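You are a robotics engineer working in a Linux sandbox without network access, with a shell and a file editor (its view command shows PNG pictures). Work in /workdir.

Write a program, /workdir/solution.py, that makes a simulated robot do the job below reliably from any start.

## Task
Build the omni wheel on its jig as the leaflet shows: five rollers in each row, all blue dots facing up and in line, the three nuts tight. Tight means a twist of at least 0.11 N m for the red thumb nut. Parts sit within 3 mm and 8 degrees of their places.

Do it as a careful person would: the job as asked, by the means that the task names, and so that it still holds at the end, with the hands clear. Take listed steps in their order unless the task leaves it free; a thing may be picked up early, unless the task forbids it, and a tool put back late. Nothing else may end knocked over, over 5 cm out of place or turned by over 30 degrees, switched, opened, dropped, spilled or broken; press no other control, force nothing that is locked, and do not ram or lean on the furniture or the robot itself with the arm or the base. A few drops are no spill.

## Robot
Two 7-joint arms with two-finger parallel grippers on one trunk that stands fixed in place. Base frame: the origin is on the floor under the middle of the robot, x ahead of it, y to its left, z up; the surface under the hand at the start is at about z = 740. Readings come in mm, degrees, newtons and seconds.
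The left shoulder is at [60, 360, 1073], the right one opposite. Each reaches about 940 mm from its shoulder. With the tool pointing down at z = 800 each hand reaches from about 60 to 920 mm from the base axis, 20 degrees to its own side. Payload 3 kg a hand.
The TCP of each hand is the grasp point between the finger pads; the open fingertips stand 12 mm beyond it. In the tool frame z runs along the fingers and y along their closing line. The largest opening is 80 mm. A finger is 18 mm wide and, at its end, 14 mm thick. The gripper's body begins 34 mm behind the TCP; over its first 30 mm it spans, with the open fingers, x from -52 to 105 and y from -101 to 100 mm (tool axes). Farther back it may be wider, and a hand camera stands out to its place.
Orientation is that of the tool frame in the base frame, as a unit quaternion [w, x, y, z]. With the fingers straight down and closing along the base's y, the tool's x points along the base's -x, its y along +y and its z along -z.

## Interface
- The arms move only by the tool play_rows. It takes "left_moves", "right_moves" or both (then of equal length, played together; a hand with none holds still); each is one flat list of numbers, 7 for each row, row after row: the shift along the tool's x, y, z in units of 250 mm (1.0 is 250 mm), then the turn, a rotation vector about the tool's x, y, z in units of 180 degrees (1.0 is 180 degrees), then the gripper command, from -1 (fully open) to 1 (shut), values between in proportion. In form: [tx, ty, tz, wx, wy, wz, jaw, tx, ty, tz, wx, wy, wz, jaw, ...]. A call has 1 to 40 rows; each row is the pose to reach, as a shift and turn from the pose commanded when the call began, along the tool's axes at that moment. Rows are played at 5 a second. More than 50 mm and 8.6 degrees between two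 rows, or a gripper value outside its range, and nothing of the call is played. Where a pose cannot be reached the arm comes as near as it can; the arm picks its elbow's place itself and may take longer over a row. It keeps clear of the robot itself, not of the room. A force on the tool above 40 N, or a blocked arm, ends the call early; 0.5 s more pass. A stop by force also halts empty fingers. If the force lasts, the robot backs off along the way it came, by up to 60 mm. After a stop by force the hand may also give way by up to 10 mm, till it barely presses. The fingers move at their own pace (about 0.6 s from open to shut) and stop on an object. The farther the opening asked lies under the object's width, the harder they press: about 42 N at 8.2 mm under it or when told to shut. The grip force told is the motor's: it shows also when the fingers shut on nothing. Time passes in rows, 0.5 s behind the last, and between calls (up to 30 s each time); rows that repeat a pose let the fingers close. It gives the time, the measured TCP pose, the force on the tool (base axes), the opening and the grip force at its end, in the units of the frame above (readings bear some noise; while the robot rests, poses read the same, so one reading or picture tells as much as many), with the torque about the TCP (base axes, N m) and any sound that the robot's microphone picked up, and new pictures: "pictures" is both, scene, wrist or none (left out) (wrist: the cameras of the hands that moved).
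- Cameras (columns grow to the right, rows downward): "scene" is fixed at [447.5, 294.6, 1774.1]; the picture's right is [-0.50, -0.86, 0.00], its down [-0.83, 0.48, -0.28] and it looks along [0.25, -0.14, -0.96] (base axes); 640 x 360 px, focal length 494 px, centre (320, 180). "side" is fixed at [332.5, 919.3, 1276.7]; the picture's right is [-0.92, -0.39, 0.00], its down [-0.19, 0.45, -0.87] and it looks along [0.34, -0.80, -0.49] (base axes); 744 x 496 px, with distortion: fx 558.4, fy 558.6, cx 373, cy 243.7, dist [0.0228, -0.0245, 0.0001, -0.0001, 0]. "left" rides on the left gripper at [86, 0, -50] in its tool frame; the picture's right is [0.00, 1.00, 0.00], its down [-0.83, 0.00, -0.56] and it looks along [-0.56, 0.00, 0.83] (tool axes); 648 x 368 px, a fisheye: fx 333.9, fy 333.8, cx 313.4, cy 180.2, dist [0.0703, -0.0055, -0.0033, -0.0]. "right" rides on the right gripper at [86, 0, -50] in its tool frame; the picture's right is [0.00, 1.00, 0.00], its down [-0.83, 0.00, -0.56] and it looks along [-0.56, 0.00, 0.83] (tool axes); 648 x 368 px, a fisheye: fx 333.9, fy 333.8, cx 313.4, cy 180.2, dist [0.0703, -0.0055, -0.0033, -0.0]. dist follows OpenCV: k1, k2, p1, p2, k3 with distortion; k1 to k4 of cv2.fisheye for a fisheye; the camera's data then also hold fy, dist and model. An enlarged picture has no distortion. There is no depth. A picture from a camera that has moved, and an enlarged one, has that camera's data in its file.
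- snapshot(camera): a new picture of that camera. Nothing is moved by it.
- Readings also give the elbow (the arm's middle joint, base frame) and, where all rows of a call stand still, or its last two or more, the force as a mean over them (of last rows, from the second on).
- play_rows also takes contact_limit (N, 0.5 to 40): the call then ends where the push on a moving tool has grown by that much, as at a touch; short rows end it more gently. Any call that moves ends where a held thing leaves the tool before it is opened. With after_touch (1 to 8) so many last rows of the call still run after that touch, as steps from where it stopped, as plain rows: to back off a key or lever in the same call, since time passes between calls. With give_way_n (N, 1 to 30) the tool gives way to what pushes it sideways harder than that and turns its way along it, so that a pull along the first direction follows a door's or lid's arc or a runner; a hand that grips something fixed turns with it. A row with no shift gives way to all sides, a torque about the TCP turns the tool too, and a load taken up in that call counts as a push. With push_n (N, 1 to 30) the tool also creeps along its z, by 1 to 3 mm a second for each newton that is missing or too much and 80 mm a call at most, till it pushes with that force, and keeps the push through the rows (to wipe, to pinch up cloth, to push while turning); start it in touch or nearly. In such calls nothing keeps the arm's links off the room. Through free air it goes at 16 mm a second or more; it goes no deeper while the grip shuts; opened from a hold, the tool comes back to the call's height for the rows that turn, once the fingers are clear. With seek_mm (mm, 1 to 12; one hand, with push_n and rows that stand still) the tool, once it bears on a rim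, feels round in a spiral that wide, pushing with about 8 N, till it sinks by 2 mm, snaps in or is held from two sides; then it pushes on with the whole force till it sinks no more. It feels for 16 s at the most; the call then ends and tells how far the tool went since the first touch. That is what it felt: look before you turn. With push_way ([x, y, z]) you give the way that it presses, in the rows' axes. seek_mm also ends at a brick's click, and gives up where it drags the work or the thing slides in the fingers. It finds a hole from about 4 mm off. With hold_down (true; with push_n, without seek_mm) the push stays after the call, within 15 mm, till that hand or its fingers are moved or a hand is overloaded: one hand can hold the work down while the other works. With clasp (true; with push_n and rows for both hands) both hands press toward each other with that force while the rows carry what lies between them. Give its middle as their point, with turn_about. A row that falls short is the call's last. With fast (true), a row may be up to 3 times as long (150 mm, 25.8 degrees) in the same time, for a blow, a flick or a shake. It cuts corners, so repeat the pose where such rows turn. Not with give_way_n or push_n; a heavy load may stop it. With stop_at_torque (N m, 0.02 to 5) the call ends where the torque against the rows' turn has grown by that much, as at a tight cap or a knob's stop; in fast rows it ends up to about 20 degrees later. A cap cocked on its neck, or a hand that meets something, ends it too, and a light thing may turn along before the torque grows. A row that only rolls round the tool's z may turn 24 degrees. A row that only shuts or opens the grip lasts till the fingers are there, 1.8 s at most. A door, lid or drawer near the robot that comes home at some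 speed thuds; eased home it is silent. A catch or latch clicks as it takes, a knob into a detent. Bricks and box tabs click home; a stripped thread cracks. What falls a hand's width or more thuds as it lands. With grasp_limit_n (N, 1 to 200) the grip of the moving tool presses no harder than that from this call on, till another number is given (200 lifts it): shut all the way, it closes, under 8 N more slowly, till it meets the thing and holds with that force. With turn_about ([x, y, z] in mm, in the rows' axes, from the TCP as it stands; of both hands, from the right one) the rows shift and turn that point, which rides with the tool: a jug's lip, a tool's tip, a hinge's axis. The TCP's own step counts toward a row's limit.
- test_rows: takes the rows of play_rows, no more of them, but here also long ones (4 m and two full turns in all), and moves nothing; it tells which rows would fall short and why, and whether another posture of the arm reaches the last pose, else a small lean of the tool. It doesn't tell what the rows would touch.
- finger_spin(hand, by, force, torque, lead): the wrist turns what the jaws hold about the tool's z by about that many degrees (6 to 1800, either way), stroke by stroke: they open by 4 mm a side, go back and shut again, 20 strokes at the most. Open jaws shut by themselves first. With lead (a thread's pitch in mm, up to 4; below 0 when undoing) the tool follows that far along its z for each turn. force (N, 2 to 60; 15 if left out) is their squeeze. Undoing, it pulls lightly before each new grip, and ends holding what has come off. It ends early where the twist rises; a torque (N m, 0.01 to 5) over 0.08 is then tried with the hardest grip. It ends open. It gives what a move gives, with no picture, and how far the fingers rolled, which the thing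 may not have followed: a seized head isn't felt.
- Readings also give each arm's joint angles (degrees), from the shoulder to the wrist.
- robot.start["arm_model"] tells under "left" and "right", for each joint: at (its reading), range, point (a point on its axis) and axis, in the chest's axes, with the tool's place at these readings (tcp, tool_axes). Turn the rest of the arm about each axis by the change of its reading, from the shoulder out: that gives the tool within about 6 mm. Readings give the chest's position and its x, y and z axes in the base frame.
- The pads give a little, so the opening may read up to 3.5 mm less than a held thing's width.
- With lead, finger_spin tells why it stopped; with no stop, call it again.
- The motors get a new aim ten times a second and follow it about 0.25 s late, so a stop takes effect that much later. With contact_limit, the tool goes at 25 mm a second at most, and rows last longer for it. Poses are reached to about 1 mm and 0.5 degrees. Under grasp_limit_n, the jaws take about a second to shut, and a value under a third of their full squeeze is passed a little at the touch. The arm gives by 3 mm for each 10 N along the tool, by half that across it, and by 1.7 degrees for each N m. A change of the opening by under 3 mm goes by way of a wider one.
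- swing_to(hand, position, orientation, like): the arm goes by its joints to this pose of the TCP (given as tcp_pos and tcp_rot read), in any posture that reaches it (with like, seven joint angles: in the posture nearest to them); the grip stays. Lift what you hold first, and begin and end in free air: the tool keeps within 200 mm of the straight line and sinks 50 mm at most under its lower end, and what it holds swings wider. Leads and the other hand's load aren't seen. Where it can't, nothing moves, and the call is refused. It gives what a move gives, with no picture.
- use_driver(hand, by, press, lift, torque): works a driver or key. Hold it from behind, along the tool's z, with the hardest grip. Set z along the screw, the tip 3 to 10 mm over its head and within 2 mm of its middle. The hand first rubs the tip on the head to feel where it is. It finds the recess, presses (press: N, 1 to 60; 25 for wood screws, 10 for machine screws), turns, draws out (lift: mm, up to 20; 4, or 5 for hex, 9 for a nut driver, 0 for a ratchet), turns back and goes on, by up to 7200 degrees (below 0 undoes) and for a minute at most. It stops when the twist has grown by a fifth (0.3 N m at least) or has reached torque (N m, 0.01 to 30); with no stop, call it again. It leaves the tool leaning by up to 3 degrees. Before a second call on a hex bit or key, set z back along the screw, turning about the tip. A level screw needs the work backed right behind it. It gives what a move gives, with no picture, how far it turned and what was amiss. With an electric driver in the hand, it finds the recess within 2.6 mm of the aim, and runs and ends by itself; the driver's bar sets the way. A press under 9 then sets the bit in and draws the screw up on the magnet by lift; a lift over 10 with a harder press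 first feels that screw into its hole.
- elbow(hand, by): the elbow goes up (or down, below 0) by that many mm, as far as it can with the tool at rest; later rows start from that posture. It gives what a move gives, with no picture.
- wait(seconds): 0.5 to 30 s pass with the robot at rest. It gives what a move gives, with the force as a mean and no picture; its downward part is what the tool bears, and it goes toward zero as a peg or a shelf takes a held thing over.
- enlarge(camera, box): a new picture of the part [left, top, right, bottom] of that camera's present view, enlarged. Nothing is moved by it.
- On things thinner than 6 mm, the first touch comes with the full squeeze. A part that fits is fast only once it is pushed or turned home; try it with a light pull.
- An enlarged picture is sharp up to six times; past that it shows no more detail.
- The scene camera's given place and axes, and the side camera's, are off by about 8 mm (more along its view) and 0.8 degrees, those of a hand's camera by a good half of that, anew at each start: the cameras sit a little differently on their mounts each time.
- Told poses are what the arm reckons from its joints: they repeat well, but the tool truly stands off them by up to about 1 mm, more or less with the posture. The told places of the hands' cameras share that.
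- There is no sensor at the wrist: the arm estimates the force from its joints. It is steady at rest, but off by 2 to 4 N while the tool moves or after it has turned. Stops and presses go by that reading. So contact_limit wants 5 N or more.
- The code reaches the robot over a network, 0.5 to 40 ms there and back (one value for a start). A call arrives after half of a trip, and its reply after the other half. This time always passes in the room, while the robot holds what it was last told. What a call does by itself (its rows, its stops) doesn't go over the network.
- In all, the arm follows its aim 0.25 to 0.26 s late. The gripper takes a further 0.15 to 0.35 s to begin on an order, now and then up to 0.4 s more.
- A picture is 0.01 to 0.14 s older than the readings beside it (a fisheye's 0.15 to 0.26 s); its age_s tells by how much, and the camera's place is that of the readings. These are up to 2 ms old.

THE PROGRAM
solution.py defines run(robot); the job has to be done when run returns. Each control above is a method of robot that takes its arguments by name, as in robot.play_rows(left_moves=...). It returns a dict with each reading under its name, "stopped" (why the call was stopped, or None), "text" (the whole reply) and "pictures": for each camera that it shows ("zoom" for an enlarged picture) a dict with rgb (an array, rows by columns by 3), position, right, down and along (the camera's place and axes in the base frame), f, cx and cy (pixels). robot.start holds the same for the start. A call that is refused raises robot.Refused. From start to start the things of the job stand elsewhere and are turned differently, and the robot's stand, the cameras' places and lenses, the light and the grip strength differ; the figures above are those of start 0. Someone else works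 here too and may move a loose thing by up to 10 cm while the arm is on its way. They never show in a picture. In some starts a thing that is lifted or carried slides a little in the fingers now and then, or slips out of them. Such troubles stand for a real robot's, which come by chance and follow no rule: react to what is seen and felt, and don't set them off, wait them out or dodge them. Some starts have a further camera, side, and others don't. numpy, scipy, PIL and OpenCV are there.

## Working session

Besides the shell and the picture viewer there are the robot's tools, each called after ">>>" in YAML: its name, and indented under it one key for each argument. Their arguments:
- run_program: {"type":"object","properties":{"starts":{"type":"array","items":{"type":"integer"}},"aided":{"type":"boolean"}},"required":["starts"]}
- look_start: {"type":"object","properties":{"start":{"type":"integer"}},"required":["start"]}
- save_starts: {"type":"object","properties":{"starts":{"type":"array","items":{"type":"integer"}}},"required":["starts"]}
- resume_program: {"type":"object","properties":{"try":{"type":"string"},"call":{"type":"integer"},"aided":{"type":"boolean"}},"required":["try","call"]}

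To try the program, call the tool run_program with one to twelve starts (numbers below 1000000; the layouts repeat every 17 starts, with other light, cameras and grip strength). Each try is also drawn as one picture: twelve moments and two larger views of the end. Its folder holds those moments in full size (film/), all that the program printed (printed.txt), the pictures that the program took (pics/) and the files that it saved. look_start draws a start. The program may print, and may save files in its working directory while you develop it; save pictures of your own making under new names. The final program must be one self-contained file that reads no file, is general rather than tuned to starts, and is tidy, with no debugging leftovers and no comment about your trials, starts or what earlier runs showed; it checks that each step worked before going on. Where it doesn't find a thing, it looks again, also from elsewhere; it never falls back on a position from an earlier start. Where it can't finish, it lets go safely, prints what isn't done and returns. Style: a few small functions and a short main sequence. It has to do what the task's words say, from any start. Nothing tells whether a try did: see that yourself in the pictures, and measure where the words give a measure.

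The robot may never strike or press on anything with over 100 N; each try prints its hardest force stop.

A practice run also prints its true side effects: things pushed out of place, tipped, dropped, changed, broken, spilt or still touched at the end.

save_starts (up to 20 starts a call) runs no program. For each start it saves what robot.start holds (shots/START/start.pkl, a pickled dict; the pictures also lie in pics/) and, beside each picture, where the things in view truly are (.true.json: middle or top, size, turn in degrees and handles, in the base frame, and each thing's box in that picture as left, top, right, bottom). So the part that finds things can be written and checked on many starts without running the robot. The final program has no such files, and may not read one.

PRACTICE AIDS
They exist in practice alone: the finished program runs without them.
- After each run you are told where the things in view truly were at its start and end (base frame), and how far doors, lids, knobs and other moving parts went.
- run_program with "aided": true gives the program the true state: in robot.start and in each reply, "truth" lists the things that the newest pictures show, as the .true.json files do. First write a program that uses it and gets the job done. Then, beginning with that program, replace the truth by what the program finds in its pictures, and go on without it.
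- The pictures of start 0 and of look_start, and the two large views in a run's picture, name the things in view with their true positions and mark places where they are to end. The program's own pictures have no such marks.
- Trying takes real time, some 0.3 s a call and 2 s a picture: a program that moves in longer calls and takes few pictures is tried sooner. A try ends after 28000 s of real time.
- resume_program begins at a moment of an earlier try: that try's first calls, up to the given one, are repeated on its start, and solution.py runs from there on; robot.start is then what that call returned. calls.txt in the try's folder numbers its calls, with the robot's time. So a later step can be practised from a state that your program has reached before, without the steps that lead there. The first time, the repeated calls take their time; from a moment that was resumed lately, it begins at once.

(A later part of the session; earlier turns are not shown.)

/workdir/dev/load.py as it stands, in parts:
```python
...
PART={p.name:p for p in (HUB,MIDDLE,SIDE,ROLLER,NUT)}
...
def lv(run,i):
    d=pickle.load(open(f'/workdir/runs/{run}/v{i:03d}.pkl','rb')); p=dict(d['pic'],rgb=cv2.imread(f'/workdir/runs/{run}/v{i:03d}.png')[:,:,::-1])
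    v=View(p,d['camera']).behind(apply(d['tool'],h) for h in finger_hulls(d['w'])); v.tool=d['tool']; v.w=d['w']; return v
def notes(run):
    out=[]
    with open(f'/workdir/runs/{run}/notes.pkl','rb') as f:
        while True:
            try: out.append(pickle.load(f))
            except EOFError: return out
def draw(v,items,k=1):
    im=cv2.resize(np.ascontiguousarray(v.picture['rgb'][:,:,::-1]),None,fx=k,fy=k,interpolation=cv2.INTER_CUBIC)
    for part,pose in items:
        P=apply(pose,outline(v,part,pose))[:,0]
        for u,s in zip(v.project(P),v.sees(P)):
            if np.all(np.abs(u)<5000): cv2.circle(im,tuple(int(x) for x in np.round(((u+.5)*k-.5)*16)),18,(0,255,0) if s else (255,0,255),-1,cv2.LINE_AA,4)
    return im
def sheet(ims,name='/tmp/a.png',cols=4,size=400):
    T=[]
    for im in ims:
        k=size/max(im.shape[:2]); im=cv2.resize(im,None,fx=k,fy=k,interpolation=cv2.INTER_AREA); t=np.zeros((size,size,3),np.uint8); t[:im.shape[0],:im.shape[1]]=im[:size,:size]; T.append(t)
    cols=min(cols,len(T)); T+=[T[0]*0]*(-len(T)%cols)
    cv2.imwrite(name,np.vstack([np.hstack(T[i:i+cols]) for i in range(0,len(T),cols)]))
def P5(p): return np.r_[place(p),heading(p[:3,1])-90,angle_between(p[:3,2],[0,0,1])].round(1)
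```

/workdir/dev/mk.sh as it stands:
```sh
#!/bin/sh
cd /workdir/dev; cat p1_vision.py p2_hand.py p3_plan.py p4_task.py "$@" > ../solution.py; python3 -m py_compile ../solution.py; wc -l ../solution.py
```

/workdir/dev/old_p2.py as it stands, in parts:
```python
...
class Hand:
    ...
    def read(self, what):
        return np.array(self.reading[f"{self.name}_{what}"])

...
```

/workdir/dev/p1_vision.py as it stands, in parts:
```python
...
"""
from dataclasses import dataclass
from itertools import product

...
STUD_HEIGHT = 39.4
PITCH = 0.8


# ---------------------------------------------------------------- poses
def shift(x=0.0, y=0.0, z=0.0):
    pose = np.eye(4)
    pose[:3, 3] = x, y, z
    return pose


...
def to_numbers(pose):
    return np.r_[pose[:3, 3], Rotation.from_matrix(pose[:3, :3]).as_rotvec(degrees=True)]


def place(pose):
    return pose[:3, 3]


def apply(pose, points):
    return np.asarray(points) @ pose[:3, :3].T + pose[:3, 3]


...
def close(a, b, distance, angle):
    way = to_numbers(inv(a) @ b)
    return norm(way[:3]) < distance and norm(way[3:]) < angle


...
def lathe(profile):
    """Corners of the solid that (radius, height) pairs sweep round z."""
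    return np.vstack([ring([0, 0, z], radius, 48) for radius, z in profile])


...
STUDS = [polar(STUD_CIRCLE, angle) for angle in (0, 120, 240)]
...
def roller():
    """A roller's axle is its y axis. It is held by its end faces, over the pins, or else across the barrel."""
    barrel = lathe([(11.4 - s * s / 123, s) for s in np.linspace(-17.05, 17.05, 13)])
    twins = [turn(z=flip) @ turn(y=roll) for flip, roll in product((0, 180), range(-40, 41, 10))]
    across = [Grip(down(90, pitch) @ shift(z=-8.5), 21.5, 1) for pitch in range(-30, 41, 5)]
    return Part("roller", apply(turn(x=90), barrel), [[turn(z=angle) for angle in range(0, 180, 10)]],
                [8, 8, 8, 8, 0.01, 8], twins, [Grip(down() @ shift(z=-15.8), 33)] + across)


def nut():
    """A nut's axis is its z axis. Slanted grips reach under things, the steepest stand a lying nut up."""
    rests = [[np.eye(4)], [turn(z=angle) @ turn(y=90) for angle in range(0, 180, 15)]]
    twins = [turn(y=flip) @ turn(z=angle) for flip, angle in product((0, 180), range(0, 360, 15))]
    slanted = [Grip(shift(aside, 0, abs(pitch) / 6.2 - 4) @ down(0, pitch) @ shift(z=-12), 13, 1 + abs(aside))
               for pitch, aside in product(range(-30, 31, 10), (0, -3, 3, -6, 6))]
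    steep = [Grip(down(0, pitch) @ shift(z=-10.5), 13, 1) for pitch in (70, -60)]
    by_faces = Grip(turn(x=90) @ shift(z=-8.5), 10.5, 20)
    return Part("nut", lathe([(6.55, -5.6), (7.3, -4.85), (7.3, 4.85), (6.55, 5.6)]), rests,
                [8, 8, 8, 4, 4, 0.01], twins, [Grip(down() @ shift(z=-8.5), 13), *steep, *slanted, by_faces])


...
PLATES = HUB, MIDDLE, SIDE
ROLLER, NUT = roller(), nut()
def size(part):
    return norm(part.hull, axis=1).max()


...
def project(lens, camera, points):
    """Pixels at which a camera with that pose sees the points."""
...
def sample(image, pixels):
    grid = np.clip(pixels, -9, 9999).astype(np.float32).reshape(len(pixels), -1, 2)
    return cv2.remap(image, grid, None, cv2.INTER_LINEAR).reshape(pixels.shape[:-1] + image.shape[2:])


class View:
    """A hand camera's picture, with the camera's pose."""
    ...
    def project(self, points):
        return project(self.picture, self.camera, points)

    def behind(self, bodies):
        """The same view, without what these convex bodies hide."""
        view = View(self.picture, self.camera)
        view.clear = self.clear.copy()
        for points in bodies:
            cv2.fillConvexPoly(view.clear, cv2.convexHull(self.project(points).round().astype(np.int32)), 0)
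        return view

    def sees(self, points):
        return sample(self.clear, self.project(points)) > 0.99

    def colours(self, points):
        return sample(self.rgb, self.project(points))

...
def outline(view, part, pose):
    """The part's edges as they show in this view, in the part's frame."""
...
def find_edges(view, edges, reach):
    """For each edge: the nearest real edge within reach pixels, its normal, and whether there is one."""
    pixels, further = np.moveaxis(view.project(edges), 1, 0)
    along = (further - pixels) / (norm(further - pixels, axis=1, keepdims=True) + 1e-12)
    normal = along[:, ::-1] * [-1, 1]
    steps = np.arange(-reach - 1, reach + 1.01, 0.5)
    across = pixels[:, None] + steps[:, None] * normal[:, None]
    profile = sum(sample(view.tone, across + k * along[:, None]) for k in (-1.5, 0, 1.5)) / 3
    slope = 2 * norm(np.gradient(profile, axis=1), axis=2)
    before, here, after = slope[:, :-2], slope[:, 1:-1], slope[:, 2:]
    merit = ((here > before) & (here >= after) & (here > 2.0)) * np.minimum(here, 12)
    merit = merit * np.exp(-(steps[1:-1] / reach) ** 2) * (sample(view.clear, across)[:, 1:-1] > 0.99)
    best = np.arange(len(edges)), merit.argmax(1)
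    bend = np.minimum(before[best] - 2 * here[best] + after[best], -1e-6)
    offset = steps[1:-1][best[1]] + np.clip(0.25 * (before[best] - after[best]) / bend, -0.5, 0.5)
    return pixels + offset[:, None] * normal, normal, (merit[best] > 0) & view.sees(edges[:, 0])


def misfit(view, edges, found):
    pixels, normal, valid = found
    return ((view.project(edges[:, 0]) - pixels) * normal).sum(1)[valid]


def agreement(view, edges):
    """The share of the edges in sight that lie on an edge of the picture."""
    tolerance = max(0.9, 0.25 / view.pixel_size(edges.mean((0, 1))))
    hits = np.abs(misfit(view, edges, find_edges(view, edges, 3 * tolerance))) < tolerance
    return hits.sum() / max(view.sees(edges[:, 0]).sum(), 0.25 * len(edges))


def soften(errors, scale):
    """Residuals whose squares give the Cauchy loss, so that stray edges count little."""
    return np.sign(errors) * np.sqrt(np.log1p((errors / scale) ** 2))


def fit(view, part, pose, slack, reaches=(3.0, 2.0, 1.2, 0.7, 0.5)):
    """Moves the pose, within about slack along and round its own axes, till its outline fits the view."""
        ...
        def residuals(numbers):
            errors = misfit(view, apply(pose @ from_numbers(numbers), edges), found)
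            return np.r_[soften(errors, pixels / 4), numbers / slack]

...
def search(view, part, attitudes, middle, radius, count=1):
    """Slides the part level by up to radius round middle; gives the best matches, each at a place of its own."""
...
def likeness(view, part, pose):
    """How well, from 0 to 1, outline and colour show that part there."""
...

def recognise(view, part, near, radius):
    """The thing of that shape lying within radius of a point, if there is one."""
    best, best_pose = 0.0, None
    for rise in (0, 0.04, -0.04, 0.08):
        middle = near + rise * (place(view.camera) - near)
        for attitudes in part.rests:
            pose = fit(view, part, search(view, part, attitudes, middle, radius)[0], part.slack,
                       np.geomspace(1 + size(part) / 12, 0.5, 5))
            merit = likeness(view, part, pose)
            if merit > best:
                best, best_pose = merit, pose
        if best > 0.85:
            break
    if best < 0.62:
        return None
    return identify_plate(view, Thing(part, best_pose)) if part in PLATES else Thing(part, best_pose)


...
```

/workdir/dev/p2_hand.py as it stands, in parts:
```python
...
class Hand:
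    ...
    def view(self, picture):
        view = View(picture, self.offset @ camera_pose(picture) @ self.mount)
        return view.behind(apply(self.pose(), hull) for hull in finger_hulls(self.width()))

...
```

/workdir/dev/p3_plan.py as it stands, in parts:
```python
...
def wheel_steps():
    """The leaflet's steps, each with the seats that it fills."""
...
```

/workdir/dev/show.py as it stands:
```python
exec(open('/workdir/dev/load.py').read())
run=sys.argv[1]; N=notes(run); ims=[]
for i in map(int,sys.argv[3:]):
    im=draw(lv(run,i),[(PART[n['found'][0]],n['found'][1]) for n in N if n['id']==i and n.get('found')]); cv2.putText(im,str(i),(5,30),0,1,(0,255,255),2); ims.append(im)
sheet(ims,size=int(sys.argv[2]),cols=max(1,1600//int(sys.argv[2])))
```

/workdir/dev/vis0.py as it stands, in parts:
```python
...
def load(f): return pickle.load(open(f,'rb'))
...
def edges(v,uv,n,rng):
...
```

View /workdir/runs/010_start3/film.png

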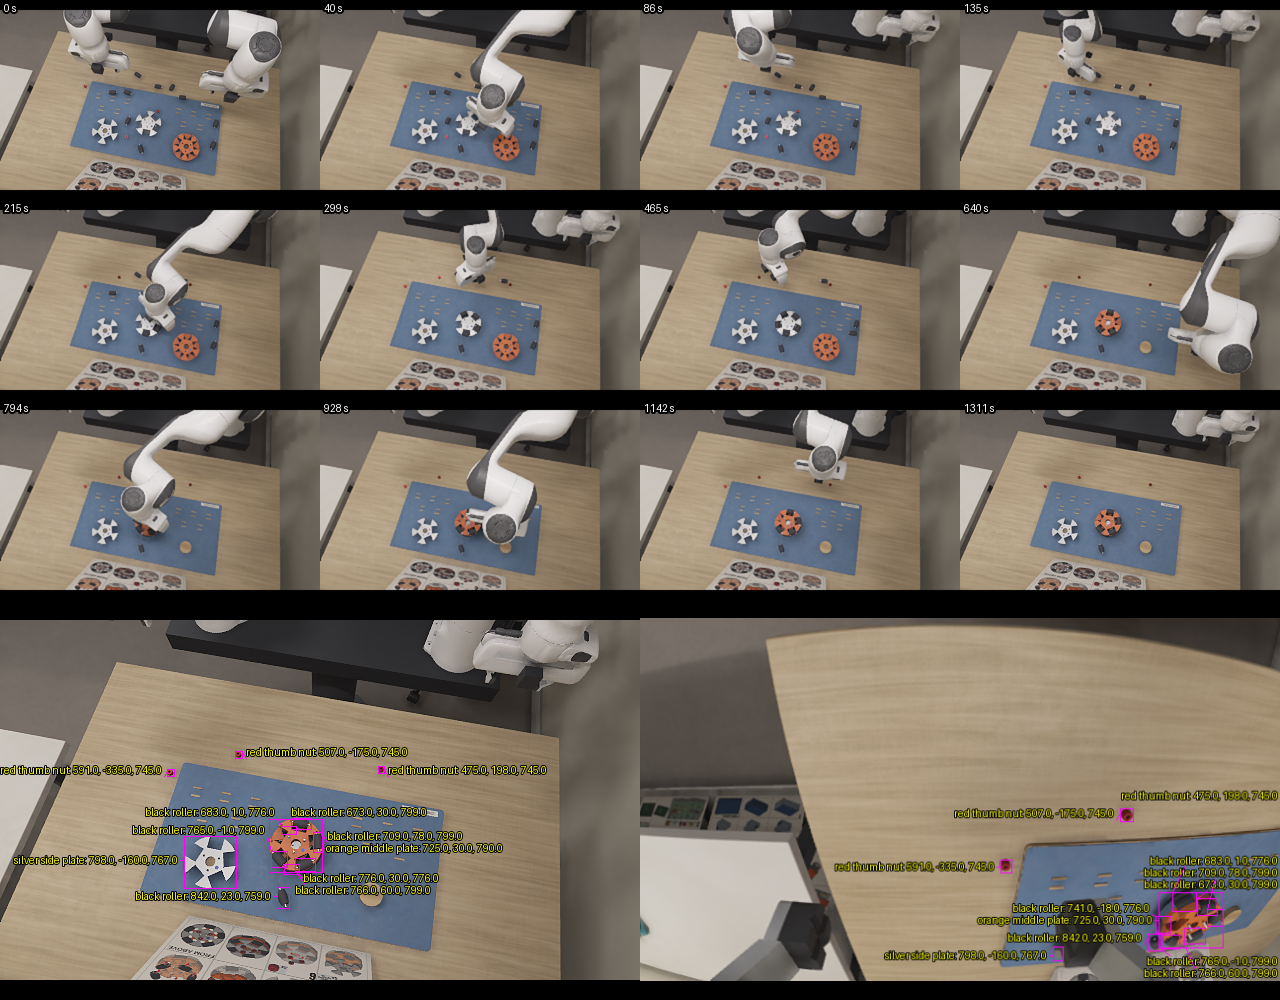

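```bash
cd /workdir/dev; cp p1_vision.py /tmp/p1_old.py; python3 - <<'E'
import re
s=open('p1_vision.py').read()
s=s.replace('''    """For each edge: the nearest real edge within reach pixels, its normal, and whether there is one."""''','''    """For each edge: the nearest real edge within reach pixels, its normal, and its sharpness from 0 to 1."""''')
s=s.replace('''    merit = ((here > before) & (here >= after) & (here > 2.0)) * np.minimum(here, 12)
    merit = merit * np.exp(-(steps[1:-1] / reach) ** 2) * (sample(view.clear, across)[:, 1:-1] > 0.99)
    best = np.arange(len(edges)), merit.argmax(1)
''','''    peaks = (here > before) & (here >= after) & (here > 2.0) & (sample(view.clear, across)[:, 1:-1] > 0.99)
    sharpness = peaks * np.minimum(here / CAP, 1)
    best = np.arange(len(edges)), (sharpness * np.exp(-(steps[1:-1] / reach) ** 2)).argmax(1)
''')
s=s.replace('''normal, (merit[best] > 0) & view.sees(edges[:, 0])''','''normal, sharpness[best] * view.sees(edges[:, 0])''')
s=s.replace('''    pixels, normal, valid = found
    return ((view.project(edges[:, 0]) - pixels) * normal).sum(1)[valid]''','''    pixels, normal, sharpness = found
    return ((view.project(edges[:, 0]) - pixels) * normal).sum(1) * (sharpness > 0)''')
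s=s.replace('''    hits = np.abs(misfit(view, edges, find_edges(view, edges, 3 * tolerance))) < tolerance
''','''    found = find_edges(view, edges, 3 * tolerance)
    hits = (np.abs(misfit(view, edges, found)) < tolerance) * np.sqrt(found[2])
''')
s=s.replace("np.r_[soften(errors, pixels / 4), numbers / slack]","np.r_[found[2] * soften(errors, pixels / 4), numbers / slack]")
s=s.replace("PITCH = 0.8\n","PITCH = 0.8\nCAP = 12\n")
s=s.replace("lathe([(6.55, -5.6), (7.3, -4.85), (7.3, 4.85), (6.55, 5.6)])","lathe([(6.65, -5.5), (7.4, -4.75), (7.4, 4.75), (6.65, 5.5)])").replace("[8, 8, 8, 4, 4, 0.01]","[8, 8, 8, 0.1, 1, 0.01]")
open('p1_vision.py','w').write(s)
E
cat > /tmp/t.py <<'E'
exec(open('/workdir/dev/load.py').read())
ims=[]
for run,i in (('010_start0',115),('010_start0',107),('010_start5',153),('010_start0',143),('010_start5',154),('010_start0',17)):
    n=[n for n in notes(run) if n['id']==i][0]; v=lv(run,i)
    p0=search(v,ROLLER,ROLLER.rests[0],n['near'],n['radius'])[0]
    CAP=100; e=apply(p0,outline(v,ROLLER,p0)); print((find_edges(v,e,15)[2]*100)[::2].round().astype(int))
    for CAP in (12,20):
        p=fit(v,ROLLER,p0,ROLLER.slack,np.geomspace(1+size(ROLLER)/12,.5,5))
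        print(CAP,P5(p0),P5(p),likeness(v,ROLLER,p))
E
python3 /tmp/t.py
```

```text
[11 45 22 20 21 17 17 19 18 15 13 13 24  8 12 12 13 13 15 19 51 15 16 21  8  9  9  6  8  9  8  7  7  9  8 10  8 15 28 22]
12 [590.6  25.7 759.4  90.    0. ] [ 589.9   28.8  764.4 -262.9    2.2] 0.7222582817077636
20 [590.6  25.7 759.4  90.    0. ] [ 589.8   27.3  762.7 -267.     2. ] 0.5503129959106445
[47 28 27 27 28 28 26 28 26 28 28 27 29 31 32 32 32 33 30 27 35 17 25 28  9  8  8  8  7  8  9  8  7  6  7  8 24 38 34 22]
12 [361.1   1.2 752.   40.    0. ] [360.4   0.6 751.1  40.    0.3] 0.8481882095336915
20 [361.1   1.2 752.   40.    0. ] [360.4   0.6 751.1  40.    0.3] 0.8084581375122071
[15 20 18 16 14 14 16 16 12 11 12 12 10 12 17 17 16 14 43  8 19 27 21  9  7  6  8  6  7  8  8  9  9  9  7  5  4  8 25 34]
12 [623.2  85.2 759.4  70.    0. ] [620.7  81.2 765.9  65.4   1.8] 0.6884986877441406
20 [623.2  85.2 759.4  70.    0. ] [624.1  86.6 758.5  65.6   0. ] 0.713140869140625
[25 45 30 30 26 28 27 29 31 30 28 29 29 28 30 26 25 26 27 23 48 27 23 26  8  7  8  9  8  7  7  8  9  7  6  6 10 41 37 23]
12 [462.3 -34.4 751.4  80.    0. ] [461.7 -31.4 755.2  79.2   2.1] 0.6146805763244629
20 [462.3 -34.4 751.4  80.    0. ] [462.5 -34.8 751.5  82.9   0.2] 0.7903979301452637
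[ 0  0  5 16 17 14 17 15 15 17 18 17 15 17 16 15 15 18 31 10 22 27  5  5  5  3  2  4  6  7  9  7  7  6  0  0  3  0  0  0]
12 [627.6  91.5 766.   70.    0. ] [627.1  90.3 765.2  70.    2.7] 0.537558650970459
20 [627.6  91.5 766.   70.    0. ] [624.   86.4 758.7  65.8   0. ] 0.7609683513641358
[ 7 12 14 21 44 44 44 40 19 20 20 19 20 19 19 19 20 20 20 19 22 22 22 29 29 35 33 28 20 14  7 11 11 10  9 10 10 10  8  7]
12 [ 561.5  148.   755.  -210.     0. ] [ 559.6  152.7  759.5 -210.6    0.2] 0.8837154388427735
20 [ 561.5  148.   755.  -210.     0. ] [ 560.1  151.5  758.4 -210.9    0.4] 0.7166932582855224
```

```bash
cd /workdir/dev; python3 - <<'E'
s=open('p1_vision.py').read()
s=s.replace("from dataclasses import dataclass\n","from copy import copy\nfrom dataclasses import dataclass\n")
s=s.replace("        view = View(self.picture, self.camera)\n        view.clear","        view = copy(self)\n        view.clear")
s=s.replace('''            pose = fit(view, part, search(view, part, attitudes, middle, radius)[0], part.slack,
                       np.geomspace(1 + size(part) / 12, 0.5, 5))
            merit = likeness(view, part, pose)
''','''            pose, = search(view, part, attitudes, middle, radius)
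            lit = view if part in PLATES else view.behind([shadow(part, pose)])
            pose = fit(lit, part, pose, part.slack, np.geomspace(1 + size(part) / 12, 0.5, 5))
            merit = likeness(lit, part, pose)
''')
s=s.replace('''def recognise(view''','''def shadow(part, pose):
    """Corners of the dark patch under a round part, where its own edge can't be told."""
    points = apply(pose, 0.85 * part.hull)
    points[:, 2] = apply(pose, part.hull)[:, 2].min()
    return points


def recognise(view''')
s=s.replace("    if best < 0.62:\n","    recognise.best = best, best_pose\n    if best < 0.62:\n")
open('p1_vision.py','w').write(s)
E
cat > t_rec.py <<'E'
exec(open('/workdir/dev/load.py').read())
from multiprocessing import Pool
cv2.setNumThreads(1)
def job(a):
    run,n=a; v=lv(run,n['id']); recognise(v,PART[n['part']],n['near'],n['radius']); b,p=recognise.best
    if p is None: return run,n['id'],n['part'],n['radius'],0,None,None,0
    ins=apply(p,.6*outline(v,PART[n['part']],p)[:,0]); c=v.colours(ins)
    return run,n['id'],n['part'],n['radius'],b,p,np.percentile(c.max(1),[10,50,90]),norm(place(p)-place(v.camera))
J=[(r,n) for r in sys.argv[1:] for n in notes(r) if n['part'] in('roller','nut') and n['id']<330]
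t0=time.time()
with Pool(2) as P: R=P.map(job,J,8)
pickle.dump(R,open('/tmp/rec.pkl','wb')); print(len(R),time.time()-t0)
E
OMP_NUM_THREADS=1 OPENBLAS_NUM_THREADS=1 python3 t_rec.py 010_start0 010_start3 010_start5 010_start11
cat > /tmp/t.py <<'E'
exec(open('/workdir/dev/load.py').read())
R=pickle.load(open('/tmp/rec.pkl','rb'))
for part in ('roller','nut'):
  for rad in (12,22,8):
    b=[r[4] for r in R if r[2]==part and r[3]==rad]; print(part,rad,np.histogram(b,np.arange(0.3,1.06,.05))[0])
for r in R:
    if .55<r[4]<.8 and r[3]!=8: print(r[0],r[1],r[2],r[3],round(r[4],2),P5(r[5]),r[6].round(),round(r[7]))
E
python3 /tmp/t.py
```

```text
614 59.50949764251709
roller 12 [22 19 20 21 11  7  6  2  0  1  1  8 25 14  3]
roller 22 [ 0  0  0  0  0  1  1  1  1  0  0  0  7 64  1]
roller 8 [12  9  1  1  2  6 10  7 12 15 19 21 12 11  0]
nut 12 [0 2 3 2 2 0 1 0 0 0 2 9 6 2 0]
nut 22 [ 0  0  0  0  0  0  0  0  0  0  0  3 10  0  0]
nut 8 [0 0 0 0 0 0 0 0 0 0 0 0 0 0 0]
010_start0 68 roller 12 0.57 [641.  105.  772.5  35.8   8.9] [ 44. 109. 132.] 371
010_start0 118 roller 12 0.61 [639.8 105.1 779.7  36.4   3.2] [ 60. 102. 119.] 285
010_start0 123 roller 22 0.67 [639.7 104.2 774.4  36.2   0.4] [52. 80. 88.] 144
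010_start0 165 roller 12 0.64 [725.8 133.4 777.1   3.3   2.1] [ 36.  65. 110.] 226
010_start3 32 roller 12 0.56 [ 833.6   51.2  783.9 -227.9    4.9] [36. 66. 87.] 447
010_start3 63 roller 12 0.59 [693.5   5.2 770.3  36.8   8.8] [ 37.  88. 103.] 386
010_start3 105 roller 12 0.76 [780.2  32.1 772.7   3.2   2.9] [ 43.  65. 211.] 231
010_start3 167 roller 22 0.7 [684.   -0.8 777.5  36.3   0.1] [51. 55. 61.] 152
010_start3 198 roller 22 0.62 [ 491.   -91.1  764.  -215.6    6.8] [29. 39. 54.] 153
010_start3 326 nut 12 0.62 [709.1  43.9 749.6  15.1  91.7] [33. 42. 59.] 344
010_start5 87 roller 12 0.63 [ 734.1 -170.7  768.6 -251.8    9.8] [26. 54. 75.] 317
010_start5 115 roller 12 0.61 [619.4  78.1 770.2  66.    4.6] [44. 72. 79.] 229
010_start5 117 roller 12 0.65 [641.2 -43.7 777.1  35.8   1.3] [63. 84. 97.] 178
010_start5 123 roller 22 0.59 [623.9  59.8 787.2  68.7   8.1] [37. 59. 71.] 154
010_start5 131 roller 12 0.61 [619.4  76.  772.6  67.6   2.6] [45. 74. 83.] 227
010_start5 132 roller 12 0.62 [641.4 -43.8 777.4  35.7   1.5] [ 63.  86. 100.] 178
010_start5 144 roller 12 0.69 [ 640.2    4.9  779.1 -216.9    2.4] [34. 73. 92.] 272
010_start11 42 roller 12 0.57 [ 641.5   52.3  771.5 -215.9   17.2] [31. 48. 87.] 307
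010_start11 70 roller 12 0.58 [642.    4.3 771.   36.6   8.1] [ 45.  97. 120.] 387
010_start11 92 roller 12 0.56 [ 708.1 -162.6  760.7   -0.1   14.2] [35. 66. 97.] 297
010_start11 96 roller 12 0.57 [ 736.4 -122.2  762.7 -252.2   12.8] [24. 37. 65.] 294
```

```bash
cd /workdir/dev; cat > /tmp/t.py <<'E'
exec(open('/workdir/dev/load.py').read())
R=pickle.load(open('/tmp/rec.pkl','rb'))
print(sorted(round((r[5][2,3]-751.4+4)%8-4,1) for r in R if r[2]=='roller' and r[3]==22 and r[4]>.8))
print(sorted(round((r[5][2,3]-751.4+4)%8-4,1) for r in R if r[2]=='roller' and r[3]==12 and r[4]>.8))
print(sorted((round(r[5][2,3],1),round(r[7])) for r in R if r[2]=='nut' and r[4]>.8))
out=[]
for run in ('010_start0','010_start3','010_start5','010_start11'):
  st=pickle.load(open(f'/workdir/runs/{run}/step0.state','rb'))
  S=[s for s in sum(wheel_steps().values(),[]) if s.part is ROLLER]
  for n in notes(run):
    if n['part']=='roller' and n['radius']==8:
        s=min(S,key=lambda s:norm(place(st['hub']@s.pose)-n['near'])); nom=st['hub']@s.pose; nom[:2,3]=n['near'][:2]
        v=lv(run,n['id']).behind([apply(st['hub']@shift(*q),lathe([(3,s.pose[2,3]),(3,40)])) for q in STUDS])
        p=fit(v,ROLLER,nom,[1,1,1,1,.01,1],(1.5,1,.6,.5)); out.append((likeness(v,ROLLER,p),run,n['id'],S.index(s),to_numbers(inv(nom)@p),v,p))
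out.sort(key=lambda o:o[0]); print(np.histogram([o[0] for o in out],np.arange(0,1.06,.05))[0])
sel=[o for o in out if .3<o[0]<.68]
for o in sel: print(round(o[0],2),*o[1:5])
print(np.percentile([np.abs(o[4]) for o in out if o[0]>.68],[50,95,100],axis=0))
ims=[]
for o in sel[:20]:
    im=draw(o[5],[(ROLLER,o[6])]); cv2.putText(im,'%d %.2f'%(o[2],o[0]),(5,40),0,1.5,(0,255,255),3); ims.append(im)
sheet(ims+[draw(lv('010_start3',198),[])],cols=7,size=230)
E
python3 /tmp/t.py | sed 's/np.float64//g'
```

```text
[(-1.3), (-1.2), (-1.1), (-1.1), (-1.1), (-1.1), (-1.0), (-1.0), (-1.0), (-1.0), (-1.0), (-1.0), (-1.0), (-1.0), (-1.0), (-0.9), (-0.9), (-0.9), (-0.9), (-0.9), (-0.8), (-0.8), (-0.8), (-0.8), (-0.8), (-0.8), (-0.8), (-0.8), (-0.7), (-0.7), (-0.7), (-0.7), (-0.6), (-0.6), (-0.6), (-0.6), (-0.6), (-0.6), (-0.6), (-0.6), (-0.5), (-0.5), (-0.5), (-0.5), (-0.5), (-0.5), (-0.4), (-0.4), (-0.4), (-0.4), (-0.4), (-0.4), (-0.4), (-0.3), (-0.3), (-0.3), (-0.3), (-0.3), (-0.3), (-0.3), (-0.3), (-0.3), (-0.2), (-0.2), (-0.2), (-0.1), (-0.1), (-0.1), (-0.1), (-0.0), (0.0), (0.1)]
[(-3.5), (-3.5), (-1.3), (-1.1), (-1.1), (-0.9), (-0.9), (-0.9), (-0.8), (-0.8), (-0.8), (-0.7), (-0.6), (-0.5), (-0.5), (-0.4), (-0.4), (-0.4), (-0.4), (-0.3), (-0.3), (-0.3), (-0.3), (-0.3), (-0.2), (-0.2), (-0.2), (-0.2), (-0.1), (-0.1), (-0.1), (-0.1), (-0.1), (0.0), (-0.0), (0.1), (0.1), (0.1), (0.2), (0.2), (0.4), (0.4), (0.4), (0.5), (0.5), (0.5), (0.6), (0.9), (1.1), (1.4), (1.8)]
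[((743.3), 426), ((743.9), 349), ((743.9), 443), ((744.6), 333), ((744.6), 440), ((744.9), 137), ((745.0), 442), ((745.2), 146), ((745.5), 136), ((745.5), 149), ((746.0), 447), ((746.5), 363), ((746.9), 364), ((747.2), 447), ((748.5), 345), ((750.7), 367), ((750.8), 338), ((753.2), 144), ((753.2), 406), ((753.4), 138), ((753.5), 135), ((753.8), 136), ((753.8), 149), ((753.9), 428), ((754.0), 135), ((754.0), 147), ((754.1), 150), ((754.2), 142), ((754.7), 414), ((754.7), 471), ((755.8), 359), ((757.4), 379)]
[26 19  9  1 12  1  0  0  0  0  0  0  1  8 16 18 41  8  4  6  0]
0.65 010_start11 127 2 [-0.21  0.9   0.63 -0.01 -0.   -0.27]
0.66 010_start11 133 2 [-0.18  0.8   0.38 -0.1  -0.   -0.33]
0.67 010_start11 107 3 [ 0.63 -0.44  0.88 -0.3   0.   -0.23]
0.68 010_start0 138 3 [-0.82  0.24  1.01 -0.11  0.    0.02]
[[0.22 0.27 0.56 0.28 0.   0.23]
 [0.57 0.68 0.97 0.83 0.   0.75]
 [0.81 0.83 1.19 1.54 0.   1.02]]
```

View /tmp/a.png

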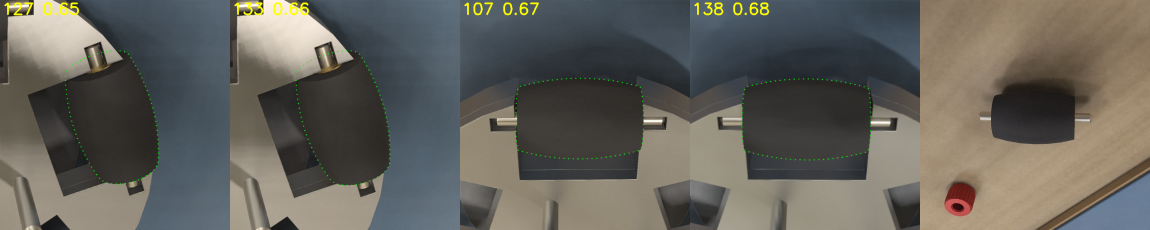

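```bash
cd /workdir/dev; sed -i 's/np.linspace(-17.05, 17.05, 13)/np.linspace(-17, 17, 13)/' p1_vision.py; cat > /tmp/t.py <<'E'
exec(open('/workdir/dev/load.py').read())
ims=[]
for run in ('010_start0','010_start3','010_start5','010_start11'):
  prev=-5
  for f in sorted(glob.glob(f'/workdir/runs/{run}/v*.pkl')):
    d=pickle.load(open(f,'rb')); i=int(f[-7:-4])
    if abs(d['w']-33)<2 and i!=prev+1:
        prev=i; v=lv(run,i); nom=v.tool@inv(ROLLER.grips[0].pose)
        p=fit(v,ROLLER,nom,[5,5,5,.05,.01,.05]); l=likeness(v,ROLLER,p)
        alt=[fit(v,ROLLER,v.tool@shift(x,0,z)@inv(ROLLER.grips[0].pose),[5,5,5,.05,.01,.05]) for x in(-4,0,4) for z in (0,4)]
        la=[likeness(v,ROLLER,a) for a in alt]
        wrong=max([l for l,a in zip(la,alt) if not close(a,alt[np.argmax(la)],1.2,5)],default=0)
        print(run,i,d['hand'][0],to_numbers(inv(nom)@p)[:3],round(l,2),'best',to_numbers(inv(nom)@alt[np.argmax(la)])[:3],round(max(la),2),round(wrong,2))
        if l<.8: ims.append(draw(v,[(ROLLER,p)]))
sheet(ims[:10],cols=5,size=300)
E
python3 /tmp/t.py
```

```text
010_start0 102 l [ 0.04  0.35 -0.5 ] 0.94 best [ 0.03  0.35 -0.5 ] 0.94 0.31
010_start0 106 l [-2.27  1.76  0.5 ] 0.56 best [-2.26  1.76  0.5 ] 0.57 0.19
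010_start0 132 l [-0.84  1.44  0.4 ] 0.87 best [-0.84  1.44  0.4 ] 0.87 0.23
010_start0 136 r [0.61 0.48 0.17] 0.88 best [0.62 0.47 0.16] 0.88 0.34
010_start0 140 l [ 1.09  1.15 -0.24] 0.73 best [ 1.09  1.15 -0.24] 0.73 0.41
010_start0 147 r [ 0.48 -0.55 -0.4 ] 0.8 best [ 0.48 -0.55 -0.4 ] 0.8 0.48
010_start0 168 l [ 1.17 -0.18  0.5 ] 0.78 best [ 1.17 -0.18  0.5 ] 0.78 0.16
010_start0 170 l [1.37 0.03 0.36] 0.86 best [1.39 0.03 0.35] 0.86 0.23
010_start3 76 l [ 2.19 -1.11  0.94] 0.94 best [ 2.2  -1.11  0.94] 0.94 0.19
010_start3 80 l [-0.59 -1.94 -0.26] 0.88 best [-0.6  -1.94 -0.26] 0.88 0.3
010_start3 84 l [ 1.16 -1.11  0.34] 0.84 best [ 1.17 -1.11  0.34] 0.84 0.32
010_start3 93 r [-5.42 -2.23  3.9 ] 0.36 best [-5.42 -2.23  3.9 ] 0.36 0.27
010_start3 108 r [ 2.79 -0.81 -1.81] 0.17 best [ 1.85 -0.46  2.27] 0.22 0.21
010_start3 117 r [ 0.92 -0.38  0.87] 0.8 best [ 0.94 -0.38  0.86] 0.8 0.24
010_start3 121 r [-0.75 -0.47  0.45] 0.84 best [-0.75 -0.47  0.45] 0.84 0.22
010_start3 139 l [-0.07 -1.12  0.16] 0.99 best [-0.07 -1.12  0.17] 0.99 0.19
010_start3 150 l [-1.96 -1.38 -0.18] 0.98 best [-1.96 -1.38 -0.18] 0.98 0.23
010_start3 168 l [ 1.35 -1.76 -0.27] 0.76 best [ 1.35 -1.76 -0.27] 0.76 0.34
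010_start3 170 l [ 1.08 -1.72 -0.13] 0.77 best [ 1.09 -1.72 -0.13] 0.77 0.56
010_start3 181 l [-1.83 -1.83  1.17] 0.82 best [-1.82 -1.83  1.17] 0.82 0.35
010_start3 202 r [-0.38 -0.26 -0.58] 0.96 best [-0.38 -0.26 -0.58] 0.96 0.15
010_start3 223 l [-0.39 -1.59 -0.05] 0.96 best [-0.38 -1.59 -0.06] 0.96 0.36
010_start3 227 l [ 3.33 -1.43  0.6 ] 0.98 best [ 3.33 -1.43  0.6 ] 0.98 0.3
010_start3 231 l [-0.91 -1.66  0.52] 0.97 best [-0.9  -1.66  0.51] 0.97 0.29
010_start3 276 l [-0.81 -0.12 -0.77] 0.87 best [-0.82 -0.12 -0.76] 0.87 0.27
010_start3 278 l [-0.75  0.21 -0.89] 0.93 best [-0.74  0.21 -0.9 ] 0.93 0.23
010_start3 280 l [-1.06  0.01 -0.92] 0.96 best [-1.06  0.02 -0.92] 0.96 0.28
010_start3 298 l [ 0.76 -0.02 -0.49] 1.0 best [ 0.76 -0.02 -0.49] 1.0 0.35
010_start5 98 l [ 1.8  -1.58 -0.46] 0.43 best [ 1.93 -1.56 -0.62] 0.45 0.27
010_start11 84 r [-0.79  1.63 -1.09] 0.02 best [-2.24  2.6  -0.28] 0.03 0.02
010_start11 105 r [-0.33 -0.47 -0.51] 0.86 best [-0.34 -0.47 -0.51] 0.86 0.31
010_start11 109 l [ 1.34 -1.11 -0.73] 0.78 best [ 1.35 -1.11 -0.74] 0.78 0.48
010_start11 113 r [ 0.65 -0.01 -1.02] 0.95 best [ 0.64 -0.01 -1.02] 0.95 0.22
010_start11 117 r [ 0.58 -0.81 -0.37] 0.94 best [ 0.58 -0.81 -0.37] 0.94 0.21
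010_start11 121 r [ 0.23 -0.6  -0.6 ] 0.99 best [ 0.23 -0.6  -0.6 ] 0.99 0.15
010_start11 138 l [-1.48 -1.07 -0.08] 0.93 best [-1.47 -1.07 -0.1 ] 0.93 0.21
010_start11 140 l [-1.4  -1.04 -0.2 ] 0.92 best [-1.4  -1.04 -0.2 ] 0.92 0.21
```

View /tmp/a.png

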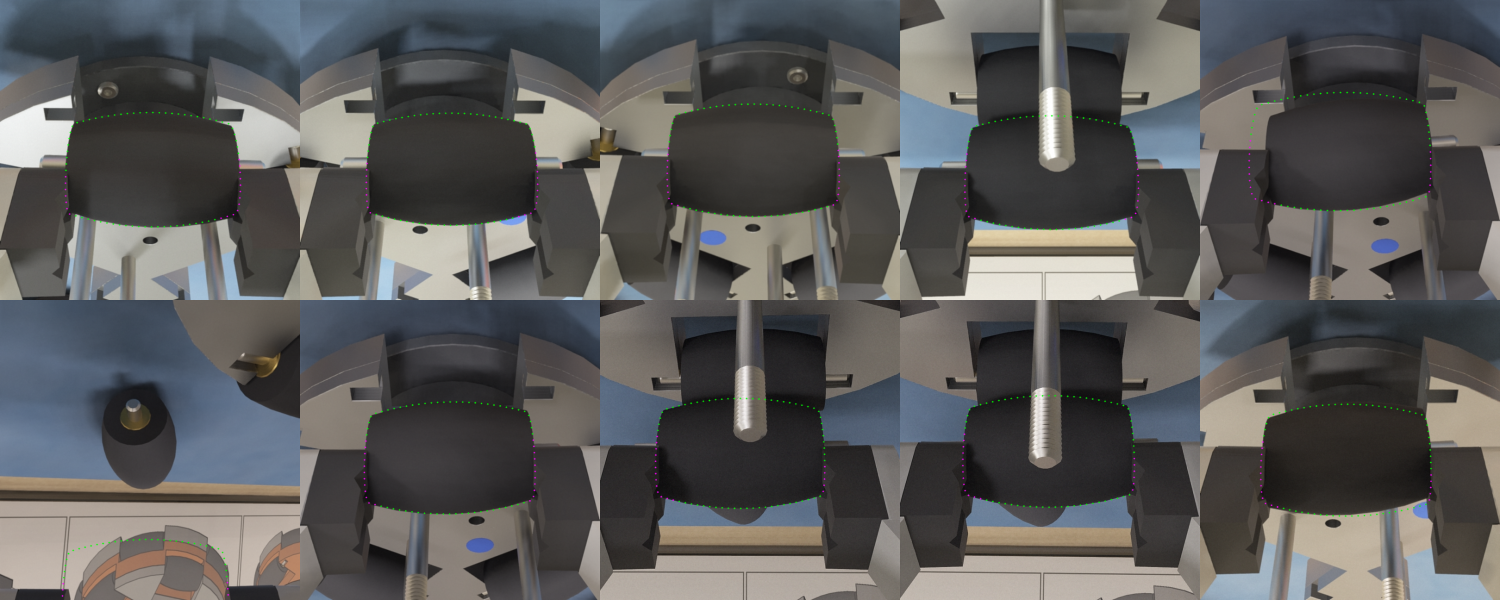

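```bash
cd /workdir/dev; grep -v -- '-> None' ../runs/010_start3/printed.txt | awk -F'[][|]' '($2>=500 && $2<=545) || ($2>=679 && $2<=752)' | cut -c1-170; python3 show.py 010_start3 400 277 279 281 290
```

```text
[501|1050]   wheel v212 [725.68  30.5  778.73   0.04]
[501|1051]    rec v213 roller [777.  31. 776.] -> roller [776.5  31.  776.4   1.    1.2] 0.89
[501|1051]   SEAT 0 [-0.22  0.51  0.39  1.19  0.03  0.94]
[501|1052]    rec v214 roller [741.  79. 776.] -> roller [741.6  78.8 776.7  71.7   0.8] 0.78
[501|1052]   SEAT 1 [-0.15 -0.27  0.59 -0.81  0.08 -0.33]
[501|1053]    rec v215 roller [684.  60. 776.] -> roller [ 684.3   59.9  776.6 -215.8    0.3] 0.8
[501|1053]   SEAT 2 [-0.21  0.53  0.52 -0.29  0.02  0.17]
[501|1055]    rec v216 roller [684.   1. 776.] -> roller [684.    0.8 776.4  36.2   0.5] 0.96
[501|1055]   SEAT 3 [ 0.14 -0.49  0.44  0.5  -0.04  0.19]
[501|1056]    rec v217 roller [741. -18. 776.] -> roller [ 741.6  -18.1  776.8 -252.     0.5] 0.82
[501|1056]   SEAT 4 [ 0.09  0.07  0.76 -0.5  -0.05 -0.06]
[501|1056] STEP middle plate
[501|1056] PICK middle plate [797.7 220.7 784.9  -0.1   0.2]
[511|1065]    rec v218 middle plate [798. 221. 785.] -> middle plate [798.  220.6 785.7  -0.    0.1] 0.99
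[519|1077] PICKED middle plate left grip 0 w 57.3 [811.6 230.4 820.8  36.  179.9] J [-5.5, 60.5, 24.3, 66.1, -25.0, 58.5, 56.6]
[523|1085]   load v219 [ 0.57 -1.69  0.18 -0.26 -0.46 -0.19]
[528|1095]   lined [ -0.07   0.09 -42.29   0.04   0.17   0.01]
[533|1104] FITTED middle plate 5 left twist 61 [-0.12  0.15 -1.29  0.29 -0.23  0.01] F [0.8, 1.0, -1.5]
[536|1113]    rec v220 middle plate [726.  30. 802.] -> middle plate [726.   30.1 802.4  -0.    0.1] 0.93
[536|1113]   SEAT 5 [ 0.37 -0.34  0.13  0.05 -0.03 -0.07]
[539|1117]    rec v221 middle plate [726.  30. 802.] -> middle plate [725.9  30.2 801.9   0.    0.3] 0.94
[539|1117]   SEAT 5 [ 0.2  -0.25 -0.32  0.22 -0.06 -0.02]
[539|1117]   wheel v221 [725.91  30.28 778.38  -0.04]
[539|1117] STEP roller
[539|1118] PICK roller [494.5  -0.5 751.4  40.1   0.1]
[544|1123]    rec v222 roller [494.  -0. 751.] -> roller [495.4  -0.5 751.   39.9   0.1] 1.0
[679|1376] PICKED roller left grip 0 w 33.3 [710.1 334.6 807.2   9.5 175.7] J [-15.8, 41.7, 20.6, 101.7, -26.7, 42.5, 29.9]
[682|1383]   load v276 [-0.81 -0.16 -0.78  0.02  0.   -0.02]
[682|1384]   wheel v277 [725.85  29.85 778.08  -0.31]
[688|1392]   lined [  0.03  -0.02 -14.88   0.03   0.09  -0.03]
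[692|1402]   load v278 [-0.71  0.18 -0.92  0.05  0.   -0.05]
[692|1404]   wheel v279 [725.62  29.9  777.89  -0.22]
[697|1411]   lined [ -0.29  -0.38 -14.93  -0.51  -0.08  -0.45]
[700|1416]   play left False miss [-0.47 -0.65 -0.79 -0.23  0.15 -0.3 ] F [0.2, -0.9, 0.6] w 33.1 ["stopped in row 7 (left hand): the force on the tool changed by as much
[701|1419]   load v280 [-1.03 -0.02 -0.95  0.07  0.   -0.07]
[701|1420]   wheel v281 [725.32  29.54 777.89  -0.5 ]
[706|1426]   lined [  0.22   0.08 -14.9    0.01   0.25  -0.16]
[708|1431]   play left False miss [-0.63  0.01 -3.7  -0.43 -0.04 -0.09] F [-0.5, 0.9, 1.5] w 33.1 ["stopped in row 7 (left hand): the force on the tool changed by as much
[718|1444]    rec v282 roller [497.   1. 751.] -> roller [ 494.8    6.8  757.7 -267.2    1.2] 0.78
[718|1444] PUT [496.8   0.  822.8 -84.5 180. ]
[721|1449]   wheel v283 [725.42  30.08 778.41  -0.37]
[721|1450]    rec v284 roller [767.  60. 799.] -> roller [765.5  59.8 800.8  36.3   1.3] 0.85
[721|1450]   SEAT 6 [-1.05  0.8   1.47  1.21  0.13  0.67]
[721|1452]   SEAT 7 None
[721|1453]    rec v286 roller [674.  30. 799.] -> roller [674.2  30.5 800.1  -0.6   3.3] 0.86
[721|1453]   SEAT 8 [ 0.25 -0.14  0.88  3.4  -0.03 -0.27]
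[721|1455]   SEAT 9 None
[721|1456]    rec v288 roller [766.  -0. 799.] -> roller [ 765.4   -0.1  800.2 -216.1    0.2] 0.95
[721|1456]   SEAT 10 [-0.91 -0.61  0.99  0.14 -0.03  0.3 ]
[721|1457] SURVEY missing [0, 0, 0, 0] n 6
[721|1457] PICK roller [ 494.8    6.8  757.7 -267.2    1.2]
[727|1462]    rec v290 roller [495.   7. 758.] -> roller [ 494.7    8.4  759.5 -266.4    2. ] 0.74
[739|1473]    rec v292 roller [493.   2. 755.] -> roller [ 496.1    1.7  751.3 -266.2    1. ] 0.96
[739|1475] SURVEY missing [0, 0, 0, 0] n 6
[739|1476] PICK roller [ 496.     1.7  751.4 -266.2    1. ]
[748|1481]   play right False miss [-0.96  3.62  1.69  0.17  0.17 -0.34] F [-2.1, 2.2, -1.1] w 43.8 []
[748|1481] SURVEY missing [0, 0, 0, 0] n 6
[748|1481] PICK roller [ 496.     1.7  751.4 -266.2    1. ]
```

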